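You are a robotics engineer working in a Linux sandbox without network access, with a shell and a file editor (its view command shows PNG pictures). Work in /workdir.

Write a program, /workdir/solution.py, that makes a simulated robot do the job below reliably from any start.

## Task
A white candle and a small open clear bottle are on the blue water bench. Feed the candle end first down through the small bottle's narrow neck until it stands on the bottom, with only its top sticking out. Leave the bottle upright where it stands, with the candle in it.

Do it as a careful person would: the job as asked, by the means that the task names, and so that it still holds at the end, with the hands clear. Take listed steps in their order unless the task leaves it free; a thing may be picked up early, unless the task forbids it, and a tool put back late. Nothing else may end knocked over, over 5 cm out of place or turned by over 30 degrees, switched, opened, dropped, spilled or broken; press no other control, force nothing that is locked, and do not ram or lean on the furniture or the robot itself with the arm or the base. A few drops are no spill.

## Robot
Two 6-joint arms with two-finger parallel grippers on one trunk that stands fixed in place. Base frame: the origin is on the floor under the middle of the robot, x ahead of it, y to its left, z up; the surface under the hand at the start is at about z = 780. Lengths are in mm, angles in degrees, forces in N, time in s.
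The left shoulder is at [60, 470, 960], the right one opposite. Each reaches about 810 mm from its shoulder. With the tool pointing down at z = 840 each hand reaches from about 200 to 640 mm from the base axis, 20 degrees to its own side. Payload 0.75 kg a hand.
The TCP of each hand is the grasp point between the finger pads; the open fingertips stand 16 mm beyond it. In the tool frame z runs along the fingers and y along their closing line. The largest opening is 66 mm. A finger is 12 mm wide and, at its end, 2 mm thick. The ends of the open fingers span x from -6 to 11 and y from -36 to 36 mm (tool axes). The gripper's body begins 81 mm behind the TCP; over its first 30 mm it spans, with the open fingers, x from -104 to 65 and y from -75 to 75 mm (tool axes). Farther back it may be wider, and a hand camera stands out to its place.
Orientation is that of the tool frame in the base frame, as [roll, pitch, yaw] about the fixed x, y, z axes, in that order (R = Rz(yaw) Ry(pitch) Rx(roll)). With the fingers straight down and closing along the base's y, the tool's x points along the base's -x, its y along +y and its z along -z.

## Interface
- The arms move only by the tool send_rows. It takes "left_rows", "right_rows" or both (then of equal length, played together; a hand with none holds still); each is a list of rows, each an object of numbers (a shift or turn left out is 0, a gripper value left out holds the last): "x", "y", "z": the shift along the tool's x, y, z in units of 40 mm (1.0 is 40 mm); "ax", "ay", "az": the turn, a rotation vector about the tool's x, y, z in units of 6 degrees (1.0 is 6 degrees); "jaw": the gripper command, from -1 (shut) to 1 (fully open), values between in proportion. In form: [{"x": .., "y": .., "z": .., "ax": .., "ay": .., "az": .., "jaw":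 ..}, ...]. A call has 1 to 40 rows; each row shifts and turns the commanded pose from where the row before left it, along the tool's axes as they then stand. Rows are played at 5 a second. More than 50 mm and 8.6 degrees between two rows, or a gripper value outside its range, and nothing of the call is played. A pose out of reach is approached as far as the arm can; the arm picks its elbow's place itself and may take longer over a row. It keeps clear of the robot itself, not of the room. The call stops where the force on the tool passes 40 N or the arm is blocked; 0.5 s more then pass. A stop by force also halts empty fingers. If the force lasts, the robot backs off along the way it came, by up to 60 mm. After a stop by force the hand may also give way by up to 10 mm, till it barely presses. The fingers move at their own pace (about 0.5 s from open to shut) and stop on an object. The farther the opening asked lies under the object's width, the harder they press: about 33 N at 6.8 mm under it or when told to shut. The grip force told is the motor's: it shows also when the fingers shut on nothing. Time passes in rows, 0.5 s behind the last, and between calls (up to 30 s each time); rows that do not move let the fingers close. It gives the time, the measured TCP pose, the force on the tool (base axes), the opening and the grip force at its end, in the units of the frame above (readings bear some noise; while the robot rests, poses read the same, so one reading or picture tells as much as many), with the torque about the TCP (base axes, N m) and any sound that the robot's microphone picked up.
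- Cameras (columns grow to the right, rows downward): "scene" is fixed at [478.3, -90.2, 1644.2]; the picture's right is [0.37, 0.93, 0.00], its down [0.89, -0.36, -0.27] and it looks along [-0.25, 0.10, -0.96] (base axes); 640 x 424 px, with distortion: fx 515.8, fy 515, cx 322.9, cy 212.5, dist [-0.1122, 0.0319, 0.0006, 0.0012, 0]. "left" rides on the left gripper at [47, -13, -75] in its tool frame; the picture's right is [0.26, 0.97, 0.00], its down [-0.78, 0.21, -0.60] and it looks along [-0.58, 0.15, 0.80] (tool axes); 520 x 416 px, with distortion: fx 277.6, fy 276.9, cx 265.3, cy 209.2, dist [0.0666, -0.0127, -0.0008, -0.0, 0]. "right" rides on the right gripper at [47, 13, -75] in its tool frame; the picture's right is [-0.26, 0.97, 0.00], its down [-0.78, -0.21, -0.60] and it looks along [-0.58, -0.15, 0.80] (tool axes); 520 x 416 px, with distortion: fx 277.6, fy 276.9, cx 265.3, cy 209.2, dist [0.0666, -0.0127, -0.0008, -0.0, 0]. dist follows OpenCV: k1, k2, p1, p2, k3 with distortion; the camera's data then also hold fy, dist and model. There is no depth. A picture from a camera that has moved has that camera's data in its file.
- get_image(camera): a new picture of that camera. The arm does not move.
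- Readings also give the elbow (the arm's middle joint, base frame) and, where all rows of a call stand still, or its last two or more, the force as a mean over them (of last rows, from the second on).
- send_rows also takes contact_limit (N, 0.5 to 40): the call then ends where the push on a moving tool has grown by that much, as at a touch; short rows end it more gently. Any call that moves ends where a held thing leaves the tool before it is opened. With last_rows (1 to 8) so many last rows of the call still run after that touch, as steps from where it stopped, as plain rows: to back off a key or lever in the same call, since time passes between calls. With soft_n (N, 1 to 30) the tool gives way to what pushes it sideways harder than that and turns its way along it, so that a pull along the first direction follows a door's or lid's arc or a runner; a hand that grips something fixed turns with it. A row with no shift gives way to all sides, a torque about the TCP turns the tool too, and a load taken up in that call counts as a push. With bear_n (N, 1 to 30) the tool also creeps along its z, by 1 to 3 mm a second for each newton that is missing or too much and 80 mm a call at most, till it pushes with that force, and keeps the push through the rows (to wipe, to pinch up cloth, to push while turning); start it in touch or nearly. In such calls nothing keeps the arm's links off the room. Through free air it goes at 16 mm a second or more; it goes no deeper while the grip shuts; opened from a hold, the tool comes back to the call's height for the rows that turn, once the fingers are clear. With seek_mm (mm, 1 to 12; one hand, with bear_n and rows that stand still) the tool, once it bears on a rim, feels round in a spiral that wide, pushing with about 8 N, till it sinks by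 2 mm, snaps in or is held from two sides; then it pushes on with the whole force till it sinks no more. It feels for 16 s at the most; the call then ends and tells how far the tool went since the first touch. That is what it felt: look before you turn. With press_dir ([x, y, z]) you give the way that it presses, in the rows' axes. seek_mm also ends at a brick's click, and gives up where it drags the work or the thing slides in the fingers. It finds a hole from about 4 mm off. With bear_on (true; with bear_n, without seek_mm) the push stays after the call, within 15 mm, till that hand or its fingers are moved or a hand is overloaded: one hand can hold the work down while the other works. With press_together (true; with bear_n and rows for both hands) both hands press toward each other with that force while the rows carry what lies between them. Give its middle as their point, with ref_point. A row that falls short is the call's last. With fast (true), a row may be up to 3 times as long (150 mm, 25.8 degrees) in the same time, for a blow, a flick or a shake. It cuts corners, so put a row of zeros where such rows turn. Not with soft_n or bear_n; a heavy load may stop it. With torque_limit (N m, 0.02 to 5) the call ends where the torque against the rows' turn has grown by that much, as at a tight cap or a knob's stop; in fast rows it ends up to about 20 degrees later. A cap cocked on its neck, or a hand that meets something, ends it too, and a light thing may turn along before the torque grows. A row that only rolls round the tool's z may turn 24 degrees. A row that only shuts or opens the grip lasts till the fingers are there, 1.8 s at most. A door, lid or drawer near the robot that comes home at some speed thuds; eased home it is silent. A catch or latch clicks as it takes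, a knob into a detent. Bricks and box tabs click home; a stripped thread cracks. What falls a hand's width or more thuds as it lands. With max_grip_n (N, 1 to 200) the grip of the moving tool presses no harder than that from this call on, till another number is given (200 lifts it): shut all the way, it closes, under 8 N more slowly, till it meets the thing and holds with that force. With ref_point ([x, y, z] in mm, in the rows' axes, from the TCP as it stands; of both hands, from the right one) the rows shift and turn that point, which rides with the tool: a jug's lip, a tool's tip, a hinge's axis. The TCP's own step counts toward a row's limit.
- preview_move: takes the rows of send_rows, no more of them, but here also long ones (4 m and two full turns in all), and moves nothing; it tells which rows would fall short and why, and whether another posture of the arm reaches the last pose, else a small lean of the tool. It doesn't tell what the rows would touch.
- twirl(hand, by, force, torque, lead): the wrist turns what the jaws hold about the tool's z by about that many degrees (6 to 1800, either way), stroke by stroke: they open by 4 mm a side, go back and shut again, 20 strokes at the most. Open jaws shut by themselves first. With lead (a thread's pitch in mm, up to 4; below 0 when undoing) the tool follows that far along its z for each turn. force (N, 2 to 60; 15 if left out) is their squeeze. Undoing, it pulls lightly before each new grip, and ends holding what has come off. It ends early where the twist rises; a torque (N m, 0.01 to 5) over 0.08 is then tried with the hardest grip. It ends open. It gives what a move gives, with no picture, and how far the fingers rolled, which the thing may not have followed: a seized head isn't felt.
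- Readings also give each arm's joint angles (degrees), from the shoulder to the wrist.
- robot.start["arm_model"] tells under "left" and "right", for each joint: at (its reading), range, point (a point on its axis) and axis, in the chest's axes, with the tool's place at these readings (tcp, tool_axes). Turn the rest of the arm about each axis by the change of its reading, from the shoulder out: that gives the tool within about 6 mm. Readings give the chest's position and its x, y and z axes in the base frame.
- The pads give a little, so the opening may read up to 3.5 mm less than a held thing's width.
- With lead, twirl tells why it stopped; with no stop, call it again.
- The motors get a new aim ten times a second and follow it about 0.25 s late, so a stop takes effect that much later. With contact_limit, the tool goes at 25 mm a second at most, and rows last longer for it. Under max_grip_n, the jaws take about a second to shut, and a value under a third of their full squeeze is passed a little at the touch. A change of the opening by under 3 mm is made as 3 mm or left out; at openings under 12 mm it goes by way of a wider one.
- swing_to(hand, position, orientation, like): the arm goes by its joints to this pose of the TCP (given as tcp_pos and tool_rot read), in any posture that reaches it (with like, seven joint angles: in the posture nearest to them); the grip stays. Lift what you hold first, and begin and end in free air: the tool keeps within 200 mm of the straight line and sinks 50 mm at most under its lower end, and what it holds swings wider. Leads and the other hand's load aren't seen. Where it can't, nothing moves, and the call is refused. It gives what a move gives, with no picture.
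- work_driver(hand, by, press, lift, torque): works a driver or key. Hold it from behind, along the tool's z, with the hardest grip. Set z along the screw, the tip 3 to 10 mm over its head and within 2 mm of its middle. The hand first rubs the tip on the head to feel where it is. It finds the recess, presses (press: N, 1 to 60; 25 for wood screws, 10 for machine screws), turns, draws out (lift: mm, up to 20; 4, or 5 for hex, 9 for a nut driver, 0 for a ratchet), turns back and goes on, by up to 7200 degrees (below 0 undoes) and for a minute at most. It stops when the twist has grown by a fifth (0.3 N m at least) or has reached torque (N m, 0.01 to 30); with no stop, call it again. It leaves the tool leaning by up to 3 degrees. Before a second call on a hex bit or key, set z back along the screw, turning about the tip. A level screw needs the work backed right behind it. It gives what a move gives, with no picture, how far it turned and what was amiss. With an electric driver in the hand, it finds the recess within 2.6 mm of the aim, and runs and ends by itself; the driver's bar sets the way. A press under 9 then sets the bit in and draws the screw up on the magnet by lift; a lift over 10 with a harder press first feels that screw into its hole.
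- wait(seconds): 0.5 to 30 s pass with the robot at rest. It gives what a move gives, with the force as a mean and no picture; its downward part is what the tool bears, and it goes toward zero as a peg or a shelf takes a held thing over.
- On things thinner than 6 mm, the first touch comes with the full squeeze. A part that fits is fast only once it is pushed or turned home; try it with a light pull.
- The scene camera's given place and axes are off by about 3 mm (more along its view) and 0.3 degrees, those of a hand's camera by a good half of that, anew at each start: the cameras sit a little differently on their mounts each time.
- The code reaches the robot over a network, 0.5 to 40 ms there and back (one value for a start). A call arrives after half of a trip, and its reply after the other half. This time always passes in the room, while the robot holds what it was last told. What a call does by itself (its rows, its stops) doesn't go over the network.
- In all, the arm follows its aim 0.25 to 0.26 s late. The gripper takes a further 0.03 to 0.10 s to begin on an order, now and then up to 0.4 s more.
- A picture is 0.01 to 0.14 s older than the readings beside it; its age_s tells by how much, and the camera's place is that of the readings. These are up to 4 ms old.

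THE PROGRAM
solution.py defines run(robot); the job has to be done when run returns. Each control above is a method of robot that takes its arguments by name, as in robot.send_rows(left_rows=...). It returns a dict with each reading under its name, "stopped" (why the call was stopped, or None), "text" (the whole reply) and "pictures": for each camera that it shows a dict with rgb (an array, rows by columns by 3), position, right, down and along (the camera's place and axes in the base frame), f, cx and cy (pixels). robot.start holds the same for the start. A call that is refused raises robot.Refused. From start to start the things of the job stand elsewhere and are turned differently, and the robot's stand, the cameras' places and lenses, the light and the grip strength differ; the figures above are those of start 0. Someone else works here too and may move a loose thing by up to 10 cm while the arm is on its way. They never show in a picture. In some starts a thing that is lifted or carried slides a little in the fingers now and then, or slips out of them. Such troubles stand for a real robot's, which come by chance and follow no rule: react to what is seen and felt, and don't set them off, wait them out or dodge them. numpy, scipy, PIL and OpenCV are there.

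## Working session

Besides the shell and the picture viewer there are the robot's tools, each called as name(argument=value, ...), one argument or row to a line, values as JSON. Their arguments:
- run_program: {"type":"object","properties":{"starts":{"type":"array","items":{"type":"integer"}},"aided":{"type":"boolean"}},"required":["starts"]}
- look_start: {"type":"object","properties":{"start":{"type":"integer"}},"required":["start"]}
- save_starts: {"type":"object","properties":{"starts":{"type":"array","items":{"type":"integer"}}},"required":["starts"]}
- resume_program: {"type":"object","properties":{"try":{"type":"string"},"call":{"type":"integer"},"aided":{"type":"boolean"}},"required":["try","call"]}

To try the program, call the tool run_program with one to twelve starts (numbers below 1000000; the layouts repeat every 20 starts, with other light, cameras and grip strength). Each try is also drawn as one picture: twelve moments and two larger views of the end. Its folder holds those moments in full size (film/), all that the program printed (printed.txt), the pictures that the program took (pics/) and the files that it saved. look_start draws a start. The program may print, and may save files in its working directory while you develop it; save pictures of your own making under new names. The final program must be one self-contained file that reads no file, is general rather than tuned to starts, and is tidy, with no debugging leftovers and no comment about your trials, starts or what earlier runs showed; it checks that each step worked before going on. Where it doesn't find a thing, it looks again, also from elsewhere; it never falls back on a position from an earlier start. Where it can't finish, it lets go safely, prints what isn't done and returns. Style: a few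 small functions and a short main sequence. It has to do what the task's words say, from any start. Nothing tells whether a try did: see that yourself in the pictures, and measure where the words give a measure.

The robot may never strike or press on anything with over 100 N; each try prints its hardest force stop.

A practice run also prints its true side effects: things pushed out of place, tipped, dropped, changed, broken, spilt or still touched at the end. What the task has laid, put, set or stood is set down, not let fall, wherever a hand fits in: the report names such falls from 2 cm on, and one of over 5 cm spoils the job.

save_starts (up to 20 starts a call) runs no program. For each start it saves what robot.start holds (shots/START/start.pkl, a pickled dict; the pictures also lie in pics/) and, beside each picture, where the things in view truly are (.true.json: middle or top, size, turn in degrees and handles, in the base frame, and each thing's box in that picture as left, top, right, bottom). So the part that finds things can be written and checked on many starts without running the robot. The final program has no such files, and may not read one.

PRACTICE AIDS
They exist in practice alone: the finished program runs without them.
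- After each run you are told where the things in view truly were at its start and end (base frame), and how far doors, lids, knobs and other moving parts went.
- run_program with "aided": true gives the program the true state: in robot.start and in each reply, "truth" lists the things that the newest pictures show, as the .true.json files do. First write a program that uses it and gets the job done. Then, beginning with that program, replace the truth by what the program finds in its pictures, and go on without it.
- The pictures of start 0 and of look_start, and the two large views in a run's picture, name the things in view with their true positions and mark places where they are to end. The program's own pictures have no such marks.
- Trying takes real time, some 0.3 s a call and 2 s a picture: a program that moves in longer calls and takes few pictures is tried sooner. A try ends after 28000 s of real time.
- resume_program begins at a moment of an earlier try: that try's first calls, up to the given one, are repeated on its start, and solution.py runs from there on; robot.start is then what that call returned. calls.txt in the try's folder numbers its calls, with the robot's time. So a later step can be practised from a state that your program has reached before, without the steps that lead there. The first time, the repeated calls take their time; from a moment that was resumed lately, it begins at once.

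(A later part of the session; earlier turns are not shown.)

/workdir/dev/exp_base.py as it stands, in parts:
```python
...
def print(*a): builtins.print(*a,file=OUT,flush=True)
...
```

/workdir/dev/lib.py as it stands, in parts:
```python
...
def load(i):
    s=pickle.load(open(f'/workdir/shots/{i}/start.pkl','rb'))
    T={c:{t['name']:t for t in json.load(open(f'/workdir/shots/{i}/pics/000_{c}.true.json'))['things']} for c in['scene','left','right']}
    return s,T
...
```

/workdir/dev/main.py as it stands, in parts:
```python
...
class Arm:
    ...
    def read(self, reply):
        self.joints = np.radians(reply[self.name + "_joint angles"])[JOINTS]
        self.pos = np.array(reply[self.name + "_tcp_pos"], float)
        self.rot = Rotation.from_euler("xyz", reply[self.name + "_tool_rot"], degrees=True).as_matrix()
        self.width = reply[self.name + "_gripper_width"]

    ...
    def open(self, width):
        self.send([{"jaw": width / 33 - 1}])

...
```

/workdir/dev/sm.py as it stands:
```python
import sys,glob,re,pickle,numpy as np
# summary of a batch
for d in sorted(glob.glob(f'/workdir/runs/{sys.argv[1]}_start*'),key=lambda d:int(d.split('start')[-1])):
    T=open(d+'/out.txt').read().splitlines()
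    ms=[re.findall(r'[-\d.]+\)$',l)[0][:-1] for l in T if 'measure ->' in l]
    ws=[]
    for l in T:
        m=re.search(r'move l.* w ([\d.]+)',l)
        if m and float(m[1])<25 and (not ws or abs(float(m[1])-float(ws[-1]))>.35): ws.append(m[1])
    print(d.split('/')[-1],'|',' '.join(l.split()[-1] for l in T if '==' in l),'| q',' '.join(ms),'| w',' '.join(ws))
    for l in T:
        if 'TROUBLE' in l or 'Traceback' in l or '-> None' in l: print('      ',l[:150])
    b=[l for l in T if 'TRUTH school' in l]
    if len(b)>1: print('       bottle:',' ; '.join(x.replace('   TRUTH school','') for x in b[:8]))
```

```bash
cd /workdir/dev; python3 sm.py 040 | cut -c1-240; echo; cut -c1-170 ../runs/040_start5001/out.txt | sed -n 1,75p
```

```text
040_start5000 | survey make_room pick stand_up feed let_go | q 0.96 0.96 0.91 0.89 0.84 0.73 0.68 0.86 | w 19.1
040_start5001 | survey make_room pick stand_up put_back survey make_room pick stand_up put_back survey make_room pick pick stand_up feed let_go | q 0.99 0.98 0.96 0.83 0.82 0.78 0.65 0.84 | w 19.2 18.8
       18 TROUBLE stopped in row 5 (left hand): the held thing left the tool; the commanded pose is now the measured one
       39 TROUBLE stopped in row 6 (left hand): the held thing left the tool; the commanded pose is now the measured one
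040_start5002 | survey make_room pick stand_up feed let_go | q 0.96 0.99 0.90 0.92 0.83 0.84 0.61 0.46 0.84 | w 19.1
040_start5003 | survey make_room pick stand_up feed let_go | q 0.96 0.99 0.95 0.84 0.77 0.63 0.64 0.86 | w 19.2
040_start5004 | survey make_room pick pick stand_up feed let_go | q 0.96 0.98 1.00 0.99 0.89 0.81 0.78 0.76 0.78 0.89 | w 19.2
040_start5005 | survey make_room pick stand_up feed let_go | q 0.94 0.84 1.00 0.99 0.94 0.88 0.75 0.71 0.65 0.81 | w 19.3
040_start5006 | survey make_room pick stand_up feed let_go | q 0.97 0.99 0.95 0.85 0.82 0.73 0.62 0.78 | w 19.5
040_start5007 | survey make_room pick stand_up feed let_go | q 0.96 0.96 0.92 0.93 0.76 0.75 0.66 0.69 0.78 | w 19.4 18.7
040_start5008 | survey make_room pick stand_up feed let_go | q 0.77 0.98 0.90 0.83 0.81 0.83 0.70 0.81 | w 19.1
040_start5009 | survey make_room pick stand_up feed let_go | q 1.00 1.00 0.96 0.83 0.86 0.86 0.68 0.84 | w 19.4
040_start5010 | survey make_room pick stand_up feed let_go | q 1.00 0.88 0.96 0.86 0.70 0.65 0.72 1.00 | w 19.4
040_start5011 | survey make_room pick stand_up put_back survey make_room pick stand_up put_back survey make_room pick stand_up feed let_go | q 0.99 1.00 0.96 0.78 0.85 0.78 0.59 0.89 | w 19.5
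       21 TROUBLE stopped in row 7 (left hand): the held thing left the tool; the commanded pose is now the measured one
       42 TROUBLE stopped in row 5 (left hand): the held thing left the tool; the commanded pose is now the measured one

0 == survey
1 move l [ 260.  330. 1080.] calls 1 err [ 0.2  1.8 -0.2] [-0.5 -0.6  0.4] w 66.0 F [9.6, -8.5, 5.4] t 2.4
2 move r [ 260. -330. 1080.] calls 1 err [-1.7  0.2  1. ] [ 0.5 -0.3  0. ] w 66.0 F [9.9, 8.2, 4.7] t 4.9
3    find_bottle -> [395.8 -67.3 780. ]
3    find_candle -> ([416.8 219.7 789. ] [  -0. -100.    0.])
3 == make_room
3 == pick
5 move l [416.8  43.7 980. ] calls 1 err [ 0.2 -0.8 -9.1] [ 0.9  0.7 -0.2] w 46.0 F [-18.7, 21.3, -8.0] t 11.1
6 move r [ 300.8 -231.8 1060. ] calls 1 err [ 0.9 -2.  -5.5] [-0.8  0.9 -0. ] w 66.0 F [-8.9, -10.4, -5.4] t 13.1
8    close_look -> ([390.8 230.8 793.9] [   8. -100.    0.] M)
9 move l [405.8  55.5 865. ] calls 1 err [-1.  -0.6  1.9] [0.2 0.3 0.1] w 46.0 F [2.7, -2.4, 5.8] t 15.3
10    close_look -> ([398.1 229.9 788.7] [  10. -100.    0.] M)
11 move l [415.3  54.7 820. ] calls 1 err [-0.5  0.8 -1.5] [-0.2 -0.   0.2] w 46.0 F [-10.2, 9.7, 3.2] t 16.8
12    close_look -> ([401.6 229.2 788. ] [ 10. -99.   0.] M)
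13 move l [419.4  54.1 800. ] calls 1 err [-1.1  0.4 -0.8] [0.3 0.  0.2] w 46.0 F [-13.6, 14.3, 5.0] t 18.7
14 move l [418.3  54.5 795.2] calls 1 err [ 0.2 -0.2  4. ] [-0.2  0.1 -0.4] w 46.0 F [-7.3, 6.1, 8.5] t 19.9
16    close_look -> ([403.9 228.8 786.5] [   9. -100.   -0.] M)
17 == stand_up
18 TROUBLE stopped in row 5 (left hand): the held thing left the tool; the commanded pose is now the measured one
18 == put_back
19 == survey
20 move l [ 418.3   54.4 1030. ] calls 1 err [ 1.2 -0.6 -6.2] [0.3 0.3 0.2] w 65.6 F [7.1, -6.7, -2.3] t 26.9
21 move l [ 260.  330. 1080.] calls 1 err [-3.1  4.4  6.1] [-1.  -1.  -0.2] w 65.6 F [8.3, -7.6, 5.5] t 32.4
22 move r [ 260. -330. 1080.] calls 1 err [-3.7 -0.4  5.8] [ 1.1 -1.2 -0.1] w 66.0 F [10.9, 8.0, 5.9] t 34.3
23    find_bottle -> [395.8 -67.2 780. ]
23    find_candle -> ([414.2 218.9 789. ] [  -0. -100.    0.])
23 == make_room
23 == pick
25 move l [413.4  42.9 980. ] calls 1 err [  0.9  -2.2 -14.2] [ 1.   0.8 -0.1] w 45.6 F [-17.9, 22.0, -7.2] t 40.7
26 move r [ 300.8 -231.7 1060. ] calls 1 err [-0.5 -1.3 -4.3] [-1.   1.1 -0.1] w 66.0 F [-9.2, -10.1, -5.3] t 42.6
28    close_look -> ([388.3 230.5 793.6] [   8. -100.    0.] M)
29 move l [402.3  55.  865. ] calls 1 err [1.9 0.8 0.8] [ 0.   0.  -0.3] w 45.6 F [3.0, -2.7, 5.2] t 44.9
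30    close_look -> ([395.6 229.  788.7] [   9. -100.   -0.] M)
31 move l [412.   53.8 820. ] calls 1 err [-0.   0.1  0.1] [0.2 0.2 0.1] w 45.6 F [-12.0, 13.6, 3.0] t 46.4
32    close_look -> ([398.7 229.  788.2] [  10. -100.   -0.] M)
33 move l [415.7  53.8 800. ] calls 1 err [-0.4 -1.1  2.1] [ 0.2 -0.2  0.3] w 45.6 F [-10.2, 9.8, 3.6] t 48.5
34 move l [415.3  52.7 798.1] calls 1 err [ 0.6 -0.3  1. ] [-0.1 -0.1 -0.2] w 46.0 F [-2.9, 1.7, 3.5] t 49.7
35 move l [415.9  52.4 795.1] calls 1 err [ 1.7 -0.7  4.1] [-0.9 -0.4  0.1] w 46.0 F [9.7, -10.2, 12.9] t 50.9
37    close_look -> ([401.4 228.7 786.2] [   9. -100.   -0.] M)
38 == stand_up
39 TROUBLE stopped in row 6 (left hand): the held thing left the tool; the commanded pose is now the measured one
39 == put_back
40 == survey
41 move l [ 414.9   53.2 1030. ] calls 1 err [ 2.3 -0.2 -3.2] [0.4 0.2 0. ] w 66.0 F [-1.4, 0.7, -10.0] t 58.1
42 move l [ 260.  330. 1080.] calls 1 err [-4.5  3.6  2.6] [-1.3 -1.2  0.2] w 66.0 F [8.5, -7.1, 6.5] t 63.5
43 move r [ 260. -330. 1080.] calls 1 err [-1.  -0.7  6.4] [ 1.2 -1.   0.3] w 66.0 F [10.3, 7.8, 5.6] t 65.4
44    find_bottle -> [395.7 -67.3 780. ]
44    find_candle -> ([409.7 216.8 789. ] [   1. -100.    0.])
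44 == make_room
44 == pick
46 move l [410.9 116.8 980. ] calls 1 err [ -0.9  -3.3 -10.9] [ 1.   1.  -0.1] w 46.0 F [-11.8, 13.0, -3.9] t 71.8
47 move r [ 300.7 -231.8 1060. ] calls 1 err [-0.9 -2.  -5. ] [-0.9  0.6 -0.6] w 66.0 F [-7.9, -9.6, -6.3] t 73.7
49    close_look -> ([389.4 215.8 791.7] [  10. -100.    0.] M)
50 move l [399.2 116.3 865. ] calls 1 err [ 3.3 -1.   0.3] [ 0.2 -0.2  0.1] w 46.0 F [3.1, -2.1, 6.3] t 76.0
51    close_look -> ([397.2 220.5 788.3] [ 11. -99.  -0.] M)
53 move l [408.6 121.2 820. ] calls 2 err [0.9 0.4 1. ] [-0.4  0.   0. ] w 46.0 F [-12.0, 11.4, 1.9] t 78.6
54    close_look -> ([400.3 225.1 787.7] [ 12. -99.   0.] M)
55 move l [412.1 125.8 800. ] calls 1 err [-1.7  1.3 -1.2] [0.1 0.1 0.1] w 46.0 F [-8.3, 6.4, 2.8] t 80.7
56 move l [410.4 127.1 794.8] calls 1 err [0.2 0.  4. ] [-0.   0.1 -0. ] w 46.0 F [-10.7, 8.1, 8.9] t 81.8
58    close_look -> ([402.6 225.1 788.1] [ 12. -99.   0.] M)
60 move l [410.7 127.5 818.3] calls 1 err [ 1.3 -2.1  2.2] [-0.4 -0.1 -0.1] w 19.2 F [-1.4, 2.1, -9.5] t 85.3
61 move l [410.7 147.5 816.3] calls 1 err [-3.   0.  -0.9] [-0.3 -0.2 -0.1] w 19.2 F [7.7, -8.3, -5.7] t 86.4
62 move l [410.7 147.5 802.3] calls 1 err [-0.8  0.3  0.2] [ 0.2  0.  -0.1] w 19.2 F [-11.6, 9.6, 2.4] t 88.0
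63 move l [409.9 147.8 798.5] calls 1 err [-0.6  0.4  0.1] [0.2 0.3 0.3] w 19.2 F [-7.2, 5.9, 6.2] t 89.1
64 move l [409.3 148.2 794.6] calls 1 err [ 0.7 -0.6  3.6] [-0.3 -0.1  0. ] w 19.2 F [-4.3, 2.4, 10.5] t 90.2
67 move l [412.9 148.9 980. ] calls 1 err [-2.3  0.5  1.1] [ 0.3 -0.1  0. ] w 46.4 F [0.3, 1.3, -8.7] t 94.4
67 == pick
69 move l [411.8  60.8 980. ] calls 1 err [-0.1 -0.2 -3.9] [ 0.3  0.2 -0.1] w 46.4 F [-15.4, 18.4, -7.4] t 96.8
71    close_look -> ([377.  247.5 792.9] [   9. -100.   -0.] M)
72 move l [392.1  72.2 865. ] calls 1 err [ 0.3  0.  -1.2] [ 0.3  0.2 -0.2] w 46.4 F [4.5, -4.2, 6.0] t 99.1
73    close_look -> ([385.3 248.5 788.8] [ 10. -99.   0.] M)
74 move l [403.   73.4 820. ] calls 1 err [-0.7 -2.   0.3] [-0.  -0.   0.1] w 46.4 F [-11.6, 12.7, 2.0] t 100.6
75    close_look -> ([388.2 247.8 787.7] [ 10. -99.   0.] M)
76 move l [406.4  72.8 800. ] calls 1 err [ 2.2 -0.1  3.1] [-0.3 -0.1  0.4] w 46.4 F [-8.4, 8.6, 2.8] t 102.7
77 move l [408.6  72.7 799.1] calls 1 err [-0.5  1.   0.1] [ 0.1  0.2 -0. ] w 46.4 F [-0.9, 0.6, 6.8] t 103.8
```

View /workdir/runs/040_start5001/film.png

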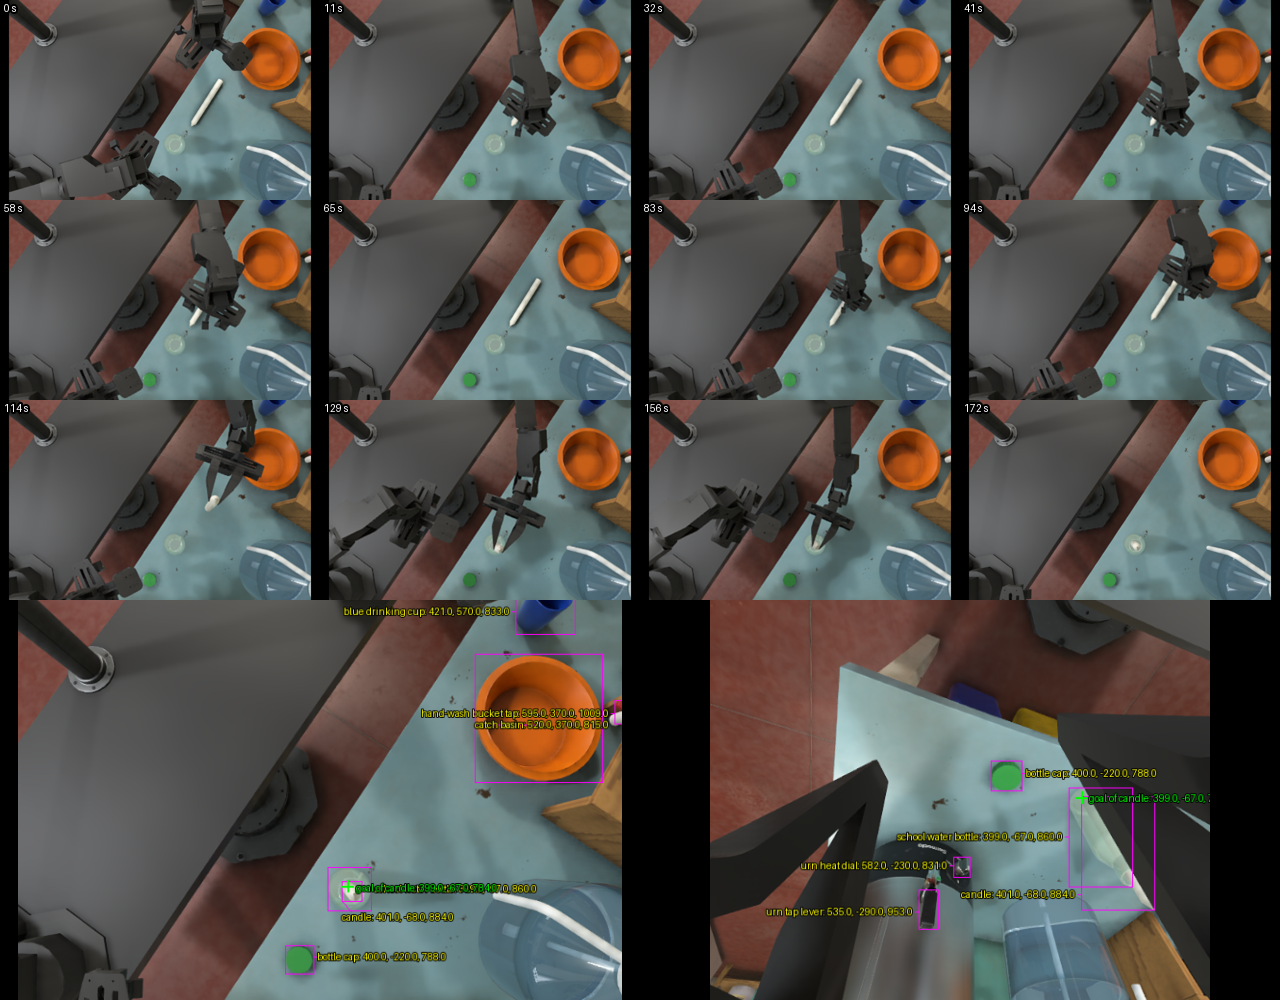

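```bash
cd /workdir/dev; cat > a38.py <<'E'
import glob,pickle,numpy as np,re
D=sorted(glob.glob('../runs/02[12]_start*')+glob.glob('../runs/03[89]_*')+glob.glob('../runs/040_*'))
rows=[]
for d in D:
    if '038_start3087' in d: continue
    L=pickle.load(open(d+'/log.pkl','rb')); T=open(d+'/out.txt').read().splitlines()
    for l in T:
        if '== stand_up' in l:
            i=int(l.split()[0]); g=L[i][1]; n=L[i+1][1]
            cl=[x for x in T if 'close_look' in x and int(x.split()[0])<=i][-2]
            b=np.array(re.findall(r'-?[\d.]+',cl.split('->')[1]),float); base,ax=b[:3],b[3:6]/100
            p=np.array(g['left_tcp_pos'])
            rows.append((bool(n['stopped']),d.split('/')[-1],g['left_gripper_width'],g['left_grasp_force'],round(p[2]-base[2],1),round((p-base)@ax,1),round(np.cross(ax,p-base)[2],1),round(n['left_tcp_pos'][2]-p[2]),n['left_gripper_width'],n['left_grasp_force'],(n.get('text') or '').count('thud')))
print('slip run width force tcp_above hold side | rise width force thud')
for r in rows:
    if r[0] or any(q[0] and q[1]==r[1] for q in rows): print(*r)
A=np.array([r[2:7] for r in rows if not r[0]]); print('held',len(A)); print(np.percentile(A,[0,10,50,90,100],axis=0).round(1))
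E
python3 a38.py; grep -n "left the tool" ../runs/040_start5001/calls.txt | cut -c1-300
```

```text
slip run width force tcp_above hold side | rise width force thud
True 022_start2009 19.1 32.9 13.8 177.0 2.4 93 0.0 25.4 0
False 022_start2009 19.1 32.6 14.8 175.4 1.1 204 19.1 32.8 0
True 022_start2017 19.2 31.3 10.9 178.2 -2.7 128 0.0 24.0 0
True 022_start2017 19.2 31.8 10.3 176.0 1.0 83 0.0 24.7 0
True 022_start2017 19.2 31.3 9.8 177.0 -3.2 200 0.0 17.3 1
False 022_start2017 19.2 31.4 10.6 177.5 -2.9 195 19.2 31.0 0
True 038_start3035 19.2 32.1 11.3 176.8 -3.8 90 0.0 23.0 0
True 038_start3035 19.2 32.3 10.5 177.2 0.3 100 0.0 24.1 0
False 038_start3035 19.2 31.8 10.2 176.6 -2.8 200 19.2 32.1 0
True 039_start3022 19.2 30.3 12.6 176.8 1.4 84 0.0 21.0 0
False 039_start3022 19.2 30.0 12.8 175.9 -1.6 202 19.2 29.8 0
True 039_start3106 19.4 33.0 14.2 177.0 -2.4 88 0.0 22.9 0
False 039_start3106 19.4 33.1 14.5 178.0 -0.4 198 19.4 32.6 0
True 040_start5001 19.2 33.1 10.9 173.8 -0.1 84 0.0 25.4 0
True 040_start5001 19.2 32.9 10.3 178.8 0.2 95 0.0 25.3 0
False 040_start5001 19.2 32.9 11.1 174.0 2.6 200 19.2 33.3 0
True 040_start5011 19.5 24.8 10.2 176.3 0.7 122 0.0 18.5 0
True 040_start5011 19.5 24.9 10.5 176.1 1.2 82 0.0 17.8 0
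False 040_start5011 19.5 25.1 10.4 176.4 1.1 201 19.5 24.7 0
held 46
[[ 19.1  20.4   8.4 173.9  -5.4]
 [ 19.2  23.5  10.  174.5  -2.8]
 [ 19.3  32.6  11.8 176.4   0. ]
 [ 19.5  33.2  15.2 177.8   1.5]
 [ 19.6  33.6  16.8 178.7   2.6]]
```

```bash
cd /workdir/runs; grep -h "TROUBLE" */out.txt 2>/dev/null | sed 's/^[0-9]* //; s/row [0-9]*/row N/; s/\[.*\]//' | cut -c1-110 | sort | uniq -c | sort -rn; echo; grep -l "not where it was\|has moved" */out.txt | tr '\n' ' '; echo; ls /workdir/dev | tr '\n' ' '; cat /workdir/dev/mk.sh
```

```text
     56 TROUBLE the hand has no room to take the candle
     36 TROUBLE stopped in row N (left hand): the held thing left the tool; the commanded pose is now the measured one
     25 TROUBLE the bottle is not where it was
     19 TROUBLE the left arm does not reach 
     12 TROUBLE the candle is not where it was
     10 TROUBLE the bottle stands out of reach
      8 TROUBLE the candle does not go down into the bottle
      4 TROUBLE the fingers came down beside their place on the candle
      4 TROUBLE the candle lay where the hand had no room to take it by its top
      1 TROUBLE stopped in row N (left hand): the force on the tool passed its limit at 68 N (the readings are from af
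      1 TROUBLE stopped in row N (left hand): the force on the tool passed its limit at 65 N (the readings are from af
      1 TROUBLE stopped in row N (left hand): the force on the tool passed its limit at 62 N (the readings are from af
      1 TROUBLE stopped in row N (left hand): the force on the tool passed its limit at 61 N (the readings are from af
      1 TROUBLE stopped in row N (left hand): the force on the tool passed its limit at 59 N (the readings are from af
      1 TROUBLE stopped in row N (left hand): the force on the tool passed its limit at 56 N (the readings are from af
      1 TROUBLE stopped in row N (left hand): the arm was blocked; the commanded pose is now the measured one

009_start6/out.txt 012_start1/out.txt 012_start16/out.txt 012_start2/out.txt 012_start5/out.txt 017_start14/out.txt 017_start5/out.txt 022_start2011/out.txt 038_start3087/out.txt 
a1.py a10.py a11.py a12.py a13.py a14.py a15.py a16.py a17.py a18.py a19.py a2.py a20.py a21.py a22.py a23.py a24.py a25.py a26.py a27.py a28.py a29.py a3.py a30.py a31.py a32.py a33.py a34.py a35.pkl a35.py a36.py a37.py a38.py a4.py a5.py a6.py a7.py a8.py a9.py casts.pkl dbg.py e1.py e2.py e3.py e4.py e5.py est.pkl exp_base.py find.py kin.py lib.py m0.png m1.png m2.png m3.png main.py main_v1.py main_v2.py main_v3.py main_v4.py main_v5.py mainb.py mk.sh mont.py reg.py reg2.py reg_b13.pkl reg_b15.pkl reg_b17.pkl reg_cool.pkl reg_dark.pkl reg_purple.pkl reg_same.pkl reg_warm.pkl see.py show.py sm.py v.png v2.png wrap.py x1.py x2.py x3.py x4.py z.png z.py z2.png cd /workdir; cat dev/main.py dev/wrap.py > solution.py; python3 -m py_compile solution.py && rm -rf __pycache__
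```

```bash
cd /workdir/runs; grep -l "passed its limit\|was blocked" */out.txt | tr '\n' ' '; echo; for f in $(grep -l "passed its limit\|was blocked" */out.txt); do echo == $f; grep -B4 "passed its limit\|was blocked" $f | cut -c1-150 | tail -7; done; ls 017_start14; cat ../dev/x4.py | head -60
```

```text
007_start1/out.txt 009_start18/out.txt 015_start13/out.txt 
== 007_start1/out.txt
39 pic left in [('candle', [398.0, -59.0, 1011.0], 1.0, 14), ('school water bottle', [404.0, -53.0, 863.0], -41.0, 10)]
40 in left t 48.1 [ 406.1  -56.8 1020. ] errs [-2.  -1.8 21.7] rot [-2.  -1.5 -0.3] F [2.0, -5.5, 24.8] w 15.8 q [ 47.   29.4  92.5 131.3  46.3  38.5]
41 pic right A [('candle', [391.0, -59.0, 1011.0], -21.0, 15), ('school water bottle', [398.0, -50.0, 863.0], -58.0, 9)]
42 pic left in [('candle', [391.0, -59.0, 1011.0], -21.0, 15), ('school water bottle', [398.0, -50.0, 863.0], -58.0, 9)]
STOP stopped in row 8 (left hand): the force on the tool passed its limit at 40 N (the readings are from after the stop); the commanded pose is now th
== 009_start18/out.txt
128 TROUBLE stopped in row 1 (left hand): the force on the tool passed its limit at 68 N (the readings are from after the stop); the commanded pose is
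--
141 move l [271.7 168.3 820. ] calls 1 err [ 1.4 -1.7 -0.9] [-0.1  0.3 -0.1] w 46.1 F [1.5, -3.2, 6.5] t 218.7
142    close_look -> ([277.3 271.5 787.4] [  -3. -100.    0.] M)
143 move l [273.9 171.5 790. ] calls 1 err [ 0.7 -1.1  8.4] [-0.7 -0.2 -0. ] w 47.4 F [0.1, 1.8, 29.9] t 221.0
144    close_look -> ([278.4 272.8 787.7] [  -3. -100.   -0.] M)
145 TROUBLE stopped in row 1 (left hand): the force on the tool passed its limit at 62 N (the readings are from after the stop); the commanded pose is
== 015_start13/out.txt
51 == stand_up
52 move l [ 492.5  109.9 1000. ] calls 1 err [ 0.   0.1 -3.6] [ 0.   0.2 -0. ] w 19.4 F [-0.1, -1.2, -8.5] t 79.4
53 move l [ 459.5  137.4 1000. ] calls 1 err [1.3 1.2 0.5] [ 0.1 -0.3 -0.2] w 19.4 F [22.6, -19.4, 4.9] t 82.9
55 move l [ 459.5  137.4 1000. ] calls 2 err [-5.6 -6.1 -5.8] [-0.3  0.8 -1.5] w 29.9 F [4.6, -18.7, 9.3] t 87.6
56 TROUBLE stopped in row 4 (left hand): the arm was blocked; the commanded pose is now the measured one
calls.txt
film
film.png
fits.pkl
log.pkl
out.txt
pics
printed.txt
solution.py

# ===== prelude: the robot itself rearranges candle and bottle, then the real program runs
_real = _run
class _Again:
    def __init__(s, robot, start): s._r = robot; s.start = start; s.Refused = robot.Refused
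    def __getattr__(s, n): return getattr(s._r, n)
def _run(robot):
    L, R = Arm(robot, 'left'), Arm(robot, 'right')
    b, c, v = survey(robot, (L, R))
    mid = c[0] + 100 * c[1]; cx, cy = np.round((mid[:2] - 20) / 50) * 50 + 20
    r = np.random.default_rng(int(abs(robot.start['left_tcp_pos'][0] * 10)) + SEED)
    def free(p, m):
        return p[0] > cx - 70 + m and np.hypot(p[0] - cx - 100, p[1] - cy - 250) > 118 + m and np.hypot(p[0] - cx - 287, p[1] - cy + 80) > 135 + m and np.hypot(p[0] - cx + 20, p[1] - cy + 340) > 25 + m and np.hypot(p[0] - cx - 271, p[1] - cy + 410) > 160 + m
    if MODE == 'candle':
        while True:
            yaw = r.uniform(-25, 25) if r.random() < YAWP else r.uniform(30, 270); d = heading(r.uniform(0, 360)) * r.uniform(40, 100)
            ax = turn(UP * np.radians(-yaw)) @ c[1]; pts = [mid + d + k * ax for k in range(-100, 101, 20)]
            if all(free(p, 14) and apart(p, b) > 48 for p in pts) and apart(mid + d, b) > 165 and d[0] < 60: break
        _say('PRELUDE candle', d, yaw)
        for _ in range(6):
            try:
                pick(L, R, c, b, 100); p, rot = L.pos, L.rot
                L.move(p + 20 * UP, rot, within=5); L.move(p + d + 20 * UP, rot)
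                for k in np.linspace(0, 1, 5)[1:]: L.move(p + d + 20 * UP, turn(UP * np.radians(-yaw * k)) @ rot)
                lay_down(L, p + d, turn(UP * np.radians(-yaw)) @ rot); break
            except Trouble:
                L.open(66); break
    else:
        while True:
            d = heading(r.uniform(*ANG)) * r.uniform(60, 100)
            if free(b + d, 38) and all(apart(c[0] + k * c[1], b + d) > 50 for k in range(0, 201, 20)): break
        _say('PRELUDE bottle', d)
        rot = frame(-UP, R.shoulder - b); top = b + 158 * UP
        R.move(top + 70 * UP, rot, within=3)
        foot, axis, q = fit([R.look()], 'glass', BOTTLE, b, UP, R.pos, 6, 4); top = np.r_[(foot + 155 * axis)[:2], top[2]]
        R.move(top + 50 * UP, rot, within=2); R.move(top, rot, within=3, step=8); R.send([{'jaw': 37 / 33 - 1}]); p = R.pos
        try:
            R.move(p + 10 * UP, rot, within=3); R.move(p + d + 10 * UP, rot, within=3); R.touch_down()
        except Trouble: pass
        R.open(66); R.rise(1030)
    _say('PRELUDE done'); L.park(); R.park()
    start = dict(robot.start); start.update([x for n, x in _LOG if 'left_tcp_pos' in x][-1])
    _real(_Again(robot, start))
```

```bash
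cd /workdir; cp dev/main.py solution.py; python3 -m py_compile solution.py; rm -rf __pycache__; python3 -m pyflakes solution.py 2>&1 | head; grep -n "open(\|pickle\|truth\|print(" solution.py; awk 'length>120' solution.py; wc -l solution.py; md5sum solution.py
```

```text
python3.13: No module named pyflakes
337:    def open(self, width):
445:    holder.open(46)
467:    holder.open(0)
478:    holder.open(46)
584:    holder.open(66)
605:    holder.open(66)
641:    print(f"Not done: {trouble}." if trouble else "The candle stands in the bottle.")
641 solution.py
c39639afe569679bc8cc256f0a6eb17d  solution.py
```

run_program(
  starts=[6012,6013,6014,6015,6016,6017,6018,6019,6020,6021],
)

```text
start 6012: the program ran to its end; ended at 112 s after 85 calls; force stops 0; side effects: none; picture: runs/041_start6012/film.png
truly, at the start (base frame, mm): candle middle [370.0, 70.0, 789.0], turned 0.0 degrees; school bottle top [393.0, -102.0, 784.0], turned -141.0 degrees; school water bottle middle [393.0, -102.0, 860.0], turned -141.0 degrees; urn tap lever middle [485.0, -340.0, 953.0], turned to 0.0 degrees (shut 0.0, open 60.0); bottle cap middle [350.0, -270.0, 788.0], turned -90.0 degrees; urn heat dial middle [532.0, -280.0, 831.0], turned to 180.0 degrees (shut 180.0, open 0.0); hand-wash bucket tap middle [545.0, 320.0, 1009.0], turned to 0.0 degrees (shut 0.0, open 90.0); catch basin middle [470.0, 320.0, 815.0], turned 134.0 degrees; bottled water with its pump middle [657.0, -10.0, 960.0], turned -90.0 degrees; urn middle [615.0, -340.0, 975.0], turned -90.0 degrees
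truly, at the end (base frame, mm): candle middle [393.0, -103.0, 884.0], turned 10.0 degrees; urn tap lever middle [485.0, -340.0, 953.0], turned to 0.0 degrees (shut 0.0, open 60.0); hand-wash bucket tap middle [545.0, 320.0, 1009.0], turned to 0.0 degrees (shut 0.0, open 90.0); bottle cap middle [350.0, -270.0, 788.0], turned -90.0 degrees; blue drinking cup middle [371.0, 520.0, 833.0], turned -12.0 degrees; catch basin middle [470.0, 320.0, 815.0], turned 134.0 degrees; school water bottle middle [393.0, -102.0, 860.0], turned -141.0 degrees; urn heat dial middle [532.0, -280.0, 831.0], turned to 180.0 degrees (shut 180.0, open 0.0); urn middle [615.0, -340.0, 975.0], turned -90.0 degrees; hand-wash bucket middle [677.0, 320.0, 1080.0], turned -90.0 degrees
truly, parts that move: urn tap lever turns from 0 (shut) to 60 (open) degrees: 0 at the start, 0 to 0 on the way, 0 at the end; urn heat dial turns from 180 (shut) to 0 (open) degrees: 180 at the start, 180 to 180 on the way, 180 at the end; hand-wash bucket tap turns from 0 (shut) to 90 (open) degrees: 0 at the start, 0 to 0 on the way, 0 at the end; water treatment plunger slides from 0 (shut) to 16 (open) mm: -0 at the start, -0 to -0 on the way, -0 at the end
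The candle stands in the bottle.

start 6013: the program ran to its end; ended at 96 s after 67 calls; force stops 0; side effects: none; picture: runs/041_start6013/film.png
truly, at the start (base frame, mm): candle middle [370.0, 120.0, 789.0], turned 0.0 degrees; school bottle top [341.0, -105.0, 784.0], turned -122.0 degrees; school water bottle middle [341.0, -105.0, 860.0], turned -122.0 degrees; urn tap lever middle [485.0, -290.0, 953.0], turned to 0.0 degrees (shut 0.0, open 60.0); bottle cap middle [350.0, -220.0, 788.0], turned -90.0 degrees; urn heat dial middle [532.0, -230.0, 831.0], turned to 180.0 degrees (shut 180.0, open 0.0); urn middle [615.0, -290.0, 975.0], turned -90.0 degrees; bottled water with its pump middle [657.0, 40.0, 960.0], turned -90.0 degrees; catch basin middle [470.0, 370.0, 815.0], turned 134.0 degrees
truly, at the end (base frame, mm): candle middle [342.0, -103.0, 884.0], turned 5.0 degrees; urn tap lever middle [485.0, -290.0, 953.0], turned to 0.0 degrees (shut 0.0, open 60.0); bottle cap middle [350.0, -220.0, 788.0], turned -90.0 degrees; school water bottle middle [341.0, -105.0, 860.0], turned -122.0 degrees; catch basin middle [470.0, 370.0, 815.0], turned 134.0 degrees; urn heat dial middle [532.0, -230.0, 831.0], turned to 180.0 degrees (shut 180.0, open 0.0); urn middle [615.0, -290.0, 975.0], turned -90.0 degrees; hand-wash bucket middle [677.0, 370.0, 1080.0], turned -90.0 degrees
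truly, parts that move: urn tap lever turns from 0 (shut) to 60 (open) degrees: 0 at the start, 0 to 0 on the way, 0 at the end; urn heat dial turns from 180 (shut) to 0 (open) degrees: 180 at the start, 180 to 180 on the way, 180 at the end; hand-wash bucket tap turns from 0 (shut) to 90 (open) degrees: 0 at the start, 0 to 0 on the way, 0 at the end
The candle stands in the bottle.

start 6014: the program ran to its end; ended at 90 s after 61 calls; force stops 0; side effects: none; picture: runs/041_start6014/film.png
truly, at the start (base frame, mm): candle middle [370.0, 70.0, 789.0], turned 0.0 degrees; school water bottle middle [357.0, -173.0, 860.0], turned 147.0 degrees; urn tap lever middle [485.0, -340.0, 953.0], turned to 0.0 degrees (shut 0.0, open 60.0); bottle cap middle [350.0, -270.0, 788.0], turned -90.0 degrees; urn heat dial middle [532.0, -280.0, 831.0], turned to 180.0 degrees (shut 180.0, open 0.0); catch basin middle [470.0, 320.0, 815.0], turned 134.0 degrees; urn lid middle [641.0, -340.0, 1187.0], turned -90.0 degrees; bottled water with its pump middle [657.0, -10.0, 960.0], turned -90.0 degrees; urn middle [615.0, -340.0, 975.0], turned -90.0 degrees; water treatment plunger middle [678.0, 150.0, 1106.0], slid to -0.0 (shut 0.0, open 16.0); bottle pump middle [690.0, -10.0, 1178.0], slid to -0.0 (shut 0.0, open 26.0); hand-wash bucket middle [677.0, 320.0, 1080.0], turned -90.0 degrees; bucket riser middle [700.0, 320.0, 870.0], turned -90.0 degrees
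truly, at the end (base frame, mm): candle middle [362.0, -173.0, 884.0], turned 7.0 degrees; school bottle top [357.0, -173.0, 784.0], turned 147.0 degrees; urn tap lever middle [485.0, -340.0, 953.0], turned to 0.0 degrees (shut 0.0, open 60.0); school water bottle middle [357.0, -173.0, 860.0], turned 147.0 degrees; hand-wash bucket tap middle [545.0, 320.0, 1009.0], turned to 0.0 degrees (shut 0.0, open 90.0); bottle cap middle [350.0, -270.0, 788.0], turned -90.0 degrees; blue drinking cup middle [371.0, 520.0, 833.0], turned -12.0 degrees; catch basin middle [470.0, 320.0, 815.0], turned 134.0 degrees; urn heat dial middle [532.0, -280.0, 831.0], turned to 180.0 degrees (shut 180.0, open 0.0); urn lid middle [641.0, -340.0, 1187.0], turned -90.0 degrees; urn middle [615.0, -340.0, 975.0], turned -90.0 degrees; hand-wash bucket middle [677.0, 320.0, 1080.0], turned -90.0 degrees
truly, parts that move: urn tap lever turns from 0 (shut) to 60 (open) degrees: 0 at the start, 0 to 0 on the way, 0 at the end; urn heat dial turns from 180 (shut) to 0 (open) degrees: 180 at the start, 180 to 180 on the way, 180 at the end; water treatment plunger slides from 0 (shut) to 16 (open) mm: -0 at the start, -0 to -0 on the way, -0 at the end; bottle pump slides from 0 (shut) to 26 (open) mm: -0 at the start, -0 to -0 on the way, -0 at the end; hand-wash bucket tap turns from 0 (shut) to 90 (open) degrees: 0 at the start, 0 to 0 on the way, 0 at the end
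The candle stands in the bottle.

start 6015: the program ran to its end; ended at 116 s after 85 calls; force stops 0; side effects: none; picture: runs/041_start6015/film.png
truly, at the start (base frame, mm): candle middle [370.0, 70.0, 789.0], turned 0.0 degrees; school bottle top [382.0, -107.0, 784.0], turned 59.0 degrees; school water bottle middle [382.0, -107.0, 860.0], turned 59.0 degrees; bottle cap middle [350.0, -270.0, 788.0], turned -90.0 degrees; urn tap lever middle [485.0, -340.0, 953.0], turned to 0.0 degrees (shut 0.0, open 60.0); urn heat dial middle [532.0, -280.0, 831.0], turned to 180.0 degrees (shut 180.0, open 0.0); hand-wash bucket tap middle [545.0, 320.0, 1009.0], turned to 0.0 degrees (shut 0.0, open 90.0); bottled water with its pump middle [657.0, -10.0, 960.0], turned -90.0 degrees; catch basin middle [470.0, 320.0, 815.0], turned 134.0 degrees; urn middle [615.0, -340.0, 975.0], turned -90.0 degrees
truly, at the end (base frame, mm): candle middle [384.0, -107.0, 884.0], turned 1.0 degrees; school bottle top [382.0, -107.0, 784.0], turned 59.0 degrees; urn tap lever middle [485.0, -340.0, 953.0], turned to 0.0 degrees (shut 0.0, open 60.0); hand-wash bucket tap middle [545.0, 320.0, 1009.0], turned to 0.0 degrees (shut 0.0, open 90.0); bottle cap middle [350.0, -270.0, 788.0], turned -90.0 degrees; blue drinking cup middle [371.0, 520.0, 833.0], turned -12.0 degrees; school water bottle middle [382.0, -107.0, 860.0], turned 59.0 degrees; catch basin middle [470.0, 320.0, 815.0], turned 134.0 degrees; urn heat dial middle [532.0, -280.0, 831.0], turned to 180.0 degrees (shut 180.0, open 0.0); urn middle [615.0, -340.0, 975.0], turned -90.0 degrees; hand-wash bucket middle [677.0, 320.0, 1080.0], turned -90.0 degrees
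truly, parts that move: urn tap lever turns from 0 (shut) to 60 (open) degrees: 0 at the start, 0 to 0 on the way, 0 at the end; urn heat dial turns from 180 (shut) to 0 (open) degrees: 180 at the start, 180 to 180 on the way, 180 at the end; hand-wash bucket tap turns from 0 (shut) to 90 (open) degrees: 0 at the start, 0 to 0 on the way, 0 at the end; water treatment plunger slides from 0 (shut) to 16 (open) mm: -0 at the start, -0 to -0 on the way, -0 at the end
The candle stands in the bottle.

start 6016: the program ran to its end; ended at 117 s after 85 calls; force stops 0; side effects: none; picture: runs/041_start6016/film.png
truly, at the start (base frame, mm): candle middle [370.0, 170.0, 789.0], turned 0.0 degrees; school bottle top [343.0, 15.0, 784.0], turned 20.0 degrees; hand-wash bucket tap middle [545.0, 420.0, 1009.0], turned to 0.0 degrees (shut 0.0, open 90.0); school water bottle middle [343.0, 15.0, 860.0], turned 20.0 degrees; catch basin middle [470.0, 420.0, 815.0], turned 134.0 degrees; hand-wash bucket middle [677.0, 420.0, 1080.0], turned -90.0 degrees; bottle cap middle [350.0, -170.0, 788.0], turned -90.0 degrees; bucket riser middle [700.0, 420.0, 870.0], turned -90.0 degrees; blue drinking cup middle [371.0, 620.0, 833.0], turned -12.0 degrees; urn heat dial middle [532.0, -180.0, 831.0], turned to 180.0 degrees (shut 180.0, open 0.0); bottled water with its pump middle [657.0, 90.0, 960.0], turned -90.0 degrees; urn middle [615.0, -240.0, 975.0], turned -90.0 degrees
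truly, at the end (base frame, mm): candle middle [345.0, 17.0, 884.0], turned 20.0 degrees; urn tap lever middle [485.0, -240.0, 953.0], turned to 0.0 degrees (shut 0.0, open 60.0); hand-wash bucket tap middle [545.0, 420.0, 1009.0], turned to 0.0 degrees (shut 0.0, open 90.0); bottle cap middle [350.0, -170.0, 788.0], turned -90.0 degrees; catch basin middle [470.0, 420.0, 815.0], turned 134.0 degrees; urn heat dial middle [532.0, -180.0, 831.0], turned to 180.0 degrees (shut 180.0, open 0.0); blue drinking cup middle [371.0, 620.0, 833.0], turned -12.0 degrees; school water bottle middle [343.0, 15.0, 860.0], turned 20.0 degrees; urn middle [615.0, -240.0, 975.0], turned -90.0 degrees; hand-wash bucket middle [677.0, 420.0, 1080.0], turned -90.0 degrees
truly, parts that move: hand-wash bucket tap turns from 0 (shut) to 90 (open) degrees: 0 at the start, 0 to 0 on the way, 0 at the end; urn heat dial turns from 180 (shut) to 0 (open) degrees: 180 at the start, 180 to 180 on the way, 180 at the end; urn tap lever turns from 0 (shut) to 60 (open) degrees: 0 at the start, 0 to 0 on the way, 0 at the end
The candle stands in the bottle.

start 6017: the program ran to its end; ended at 91 s after 62 calls; force stops 0; side effects: none; picture: runs/041_start6017/film.png
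truly, at the start (base frame, mm): candle middle [420.0, 120.0, 789.0], turned 0.0 degrees; school bottle top [433.0, -73.0, 784.0], turned -39.0 degrees; school water bottle middle [433.0, -73.0, 860.0], turned -39.0 degrees; urn tap lever middle [535.0, -290.0, 953.0], turned to 0.0 degrees (shut 0.0, open 60.0); bottle cap middle [400.0, -220.0, 788.0], turned -90.0 degrees; urn heat dial middle [582.0, -230.0, 831.0], turned to 180.0 degrees (shut 180.0, open 0.0); hand-wash bucket tap middle [595.0, 370.0, 1009.0], turned to 0.0 degrees (shut 0.0, open 90.0); urn middle [665.0, -290.0, 975.0], turned -90.0 degrees; urn lid middle [691.0, -290.0, 1187.0], turned -90.0 degrees; catch basin middle [520.0, 370.0, 815.0], turned 134.0 degrees; bottled water with its pump middle [707.0, 40.0, 960.0], turned -90.0 degrees
truly, at the end (base frame, mm): candle middle [434.0, -74.0, 884.0], turned 11.0 degrees; school bottle top [433.0, -73.0, 784.0], turned -39.0 degrees; urn tap lever middle [535.0, -290.0, 953.0], turned to 0.0 degrees (shut 0.0, open 60.0); bottle cap middle [400.0, -220.0, 788.0], turned -90.0 degrees; hand-wash bucket tap middle [595.0, 370.0, 1009.0], turned to 0.0 degrees (shut 0.0, open 90.0); catch basin middle [520.0, 370.0, 815.0], turned 134.0 degrees; blue drinking cup middle [421.0, 570.0, 833.0], turned -12.0 degrees; school water bottle middle [433.0, -73.0, 860.0], turned -39.0 degrees; urn heat dial middle [582.0, -230.0, 831.0], turned to 180.0 degrees (shut 180.0, open 0.0); urn lid middle [691.0, -290.0, 1187.0], turned -90.0 degrees
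truly, parts that move: urn tap lever turns from 0 (shut) to 60 (open) degrees: 0 at the start, 0 to 0 on the way, 0 at the end; urn heat dial turns from 180 (shut) to 0 (open) degrees: 180 at the start, 180 to 180 on the way, 180 at the end; hand-wash bucket tap turns from 0 (shut) to 90 (open) degrees: 0 at the start, 0 to 0 on the way, 0 at the end
The candle stands in the bottle.

start 6018: the program ran to its end; ended at 112 s after 81 calls; force stops 0; side effects: none; picture: runs/041_start6018/film.png
truly, at the start (base frame, mm): candle middle [320.0, 170.0, 789.0], turned 0.0 degrees; school bottle top [301.0, 16.0, 784.0], turned -170.0 degrees; hand-wash bucket tap middle [495.0, 420.0, 1009.0], turned to 0.0 degrees (shut 0.0, open 90.0); school water bottle middle [301.0, 16.0, 860.0], turned -170.0 degrees; urn tap lever middle [435.0, -240.0, 953.0], turned to 0.0 degrees (shut 0.0, open 60.0); bottle cap middle [300.0, -170.0, 788.0], turned -90.0 degrees; urn heat dial middle [482.0, -180.0, 831.0], turned to 180.0 degrees (shut 180.0, open 0.0); catch basin middle [420.0, 420.0, 815.0], turned 134.0 degrees; hand-wash bucket middle [627.0, 420.0, 1080.0], turned -90.0 degrees; bucket riser middle [650.0, 420.0, 870.0], turned -90.0 degrees; urn middle [565.0, -240.0, 975.0], turned -90.0 degrees; bottled water with its pump middle [607.0, 90.0, 960.0], turned -90.0 degrees; blue drinking cup middle [321.0, 620.0, 833.0], turned -12.0 degrees
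truly, at the end (base frame, mm): candle middle [302.0, 18.0, 884.0], turned 2.0 degrees; urn tap lever middle [435.0, -240.0, 953.0], turned to 0.0 degrees (shut 0.0, open 60.0); hand-wash bucket tap middle [495.0, 420.0, 1009.0], turned to 0.0 degrees (shut 0.0, open 90.0); catch basin middle [420.0, 420.0, 815.0], turned 134.0 degrees; bottle cap middle [300.0, -170.0, 788.0], turned -90.0 degrees; urn heat dial middle [482.0, -180.0, 831.0], turned to 180.0 degrees (shut 180.0, open 0.0); blue drinking cup middle [321.0, 620.0, 833.0], turned -12.0 degrees; hand-wash bucket middle [627.0, 420.0, 1080.0], turned -90.0 degrees; school water bottle middle [301.0, 16.0, 860.0], turned -170.0 degrees; urn middle [565.0, -240.0, 975.0], turned -90.0 degrees; bucket riser middle [650.0, 420.0, 870.0], turned -90.0 degrees
truly, parts that move: hand-wash bucket tap turns from 0 (shut) to 90 (open) degrees: 0 at the start, 0 to 0 on the way, 0 at the end; urn tap lever turns from 0 (shut) to 60 (open) degrees: 0 at the start, 0 to 0 on the way, 0 at the end; urn heat dial turns from 180 (shut) to 0 (open) degrees: 180 at the start, 180 to 180 on the way, 180 at the end
The candle stands in the bottle.

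start 6019: the program ran to its end; ended at 88 s after 59 calls; force stops 0; side effects: none; picture: runs/041_start6019/film.png
truly, at the start (base frame, mm): candle middle [420.0, 120.0, 789.0], turned 0.0 degrees; school bottle top [426.0, -150.0, 784.0], turned 177.0 degrees; school water bottle middle [426.0, -150.0, 860.0], turned 177.0 degrees; bottle cap middle [400.0, -220.0, 788.0], turned -90.0 degrees; urn tap lever middle [535.0, -290.0, 953.0], turned to 0.0 degrees (shut 0.0, open 60.0); urn heat dial middle [582.0, -230.0, 831.0], turned to 180.0 degrees (shut 180.0, open 0.0); urn lid middle [691.0, -290.0, 1187.0], turned -90.0 degrees; urn middle [665.0, -290.0, 975.0], turned -90.0 degrees; hand-wash bucket tap middle [595.0, 370.0, 1009.0], turned to 0.0 degrees (shut 0.0, open 90.0)
truly, at the end (base frame, mm): candle middle [430.0, -150.0, 884.0], turned 6.0 degrees; school bottle top [426.0, -150.0, 784.0], turned 177.0 degrees; urn tap lever middle [535.0, -290.0, 953.0], turned to 0.0 degrees (shut 0.0, open 60.0); school water bottle middle [426.0, -150.0, 860.0], turned 177.0 degrees; bottle cap middle [400.0, -220.0, 788.0], turned -90.0 degrees; hand-wash bucket tap middle [595.0, 370.0, 1009.0], turned to 0.0 degrees (shut 0.0, open 90.0); catch basin middle [520.0, 370.0, 815.0], turned 134.0 degrees; blue drinking cup middle [421.0, 570.0, 833.0], turned -12.0 degrees; urn heat dial middle [582.0, -230.0, 831.0], turned to 180.0 degrees (shut 180.0, open 0.0); urn lid middle [691.0, -290.0, 1187.0], turned -90.0 degrees
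truly, parts that move: urn tap lever turns from 0 (shut) to 60 (open) degrees: 0 at the start, 0 to 0 on the way, 0 at the end; urn heat dial turns from 180 (shut) to 0 (open) degrees: 180 at the start, 180 to 180 on the way, 180 at the end; hand-wash bucket tap turns from 0 (shut) to 90 (open) degrees: 0 at the start, 0 to 0 on the way, 0 at the end; water treatment plunger slides from 0 (shut) to 16 (open) mm: -0 at the start, -0 to -0 on the way, -0 at the end; bottle pump slides from 0 (shut) to 26 (open) mm: -0 at the start, -0 to -0 on the way, -0 at the end
The candle stands in the bottle.

start 6020: the program ran to its end; ended at 118 s after 87 calls; force stops 0; side effects: none; picture: runs/041_start6020/film.png
truly, at the start (base frame, mm): candle middle [420.0, 70.0, 789.0], turned 0.0 degrees; school bottle top [391.0, -156.0, 784.0], turned 115.0 degrees; school water bottle middle [391.0, -156.0, 860.0], turned 115.0 degrees; bottle cap middle [400.0, -270.0, 788.0], turned -90.0 degrees; urn tap lever middle [535.0, -340.0, 953.0], turned to 0.0 degrees (shut 0.0, open 60.0); urn heat dial middle [582.0, -280.0, 831.0], turned to 180.0 degrees (shut 180.0, open 0.0); hand-wash bucket tap middle [595.0, 320.0, 1009.0], turned to 0.0 degrees (shut 0.0, open 90.0); catch basin middle [520.0, 320.0, 815.0], turned 134.0 degrees
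truly, at the end (base frame, mm): candle middle [395.0, -157.0, 884.0], turned 5.0 degrees; urn tap lever middle [535.0, -340.0, 953.0], turned to 0.0 degrees (shut 0.0, open 60.0); school water bottle middle [391.0, -156.0, 860.0], turned 115.0 degrees; bottle cap middle [400.0, -270.0, 788.0], turned -90.0 degrees; hand-wash bucket tap middle [595.0, 320.0, 1009.0], turned to 0.0 degrees (shut 0.0, open 90.0); blue drinking cup middle [421.0, 520.0, 833.0], turned -12.0 degrees; catch basin middle [520.0, 320.0, 815.0], turned 134.0 degrees; urn heat dial middle [582.0, -280.0, 831.0], turned to 180.0 degrees (shut 180.0, open 0.0)
truly, parts that move: urn tap lever turns from 0 (shut) to 60 (open) degrees: 0 at the start, 0 to 0 on the way, 0 at the end; urn heat dial turns from 180 (shut) to 0 (open) degrees: 180 at the start, 180 to 180 on the way, 180 at the end; hand-wash bucket tap turns from 0 (shut) to 90 (open) degrees: 0 at the start, 0 to 0 on the way, 0 at the end
The candle stands in the bottle.

start 6021: the program ran to its end; ended at 96 s after 67 calls; force stops 0; side effects: none; picture: runs/041_start6021/film.png
truly, at the start (base frame, mm): candle middle [420.0, 120.0, 789.0], turned 0.0 degrees; school bottle top [399.0, -67.0, 784.0], turned -41.0 degrees; school water bottle middle [399.0, -67.0, 860.0], turned -41.0 degrees; bottle cap middle [400.0, -220.0, 788.0], turned -90.0 degrees; urn tap lever middle [535.0, -290.0, 953.0], turned to 0.0 degrees (shut 0.0, open 60.0); hand-wash bucket tap middle [595.0, 370.0, 1009.0], turned to 0.0 degrees (shut 0.0, open 90.0); catch basin middle [520.0, 370.0, 815.0], turned 134.0 degrees; urn heat dial middle [582.0, -230.0, 831.0], turned to 180.0 degrees (shut 180.0,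 open 0.0); bottled water with its pump middle [707.0, 40.0, 960.0], turned -90.0 degrees
truly, at the end (base frame, mm): candle middle [400.0, -68.0, 884.0], turned -3.0 degrees; urn tap lever middle [535.0, -290.0, 953.0], turned to 0.0 degrees (shut 0.0, open 60.0); bottle cap middle [400.0, -220.0, 788.0], turned -90.0 degrees; hand-wash bucket tap middle [595.0, 370.0, 1009.0], turned to 0.0 degrees (shut 0.0, open 90.0); catch basin middle [520.0, 370.0, 815.0], turned 134.0 degrees; school water bottle middle [399.0, -67.0, 860.0], turned -41.0 degrees; blue drinking cup middle [421.0, 570.0, 833.0], turned -12.0 degrees; urn heat dial middle [582.0, -230.0, 831.0], turned to 180.0 degrees (shut 180.0, open 0.0)
truly, parts that move: urn tap lever turns from 0 (shut) to 60 (open) degrees: 0 at the start, 0 to 0 on the way, 0 at the end; hand-wash bucket tap turns from 0 (shut) to 90 (open) degrees: 0 at the start, 0 to 0 on the way, 0 at the end; urn heat dial turns from 180 (shut) to 0 (open) degrees: 180 at the start, 180 to 180 on the way, 180 at the end
The candle stands in the bottle.
```

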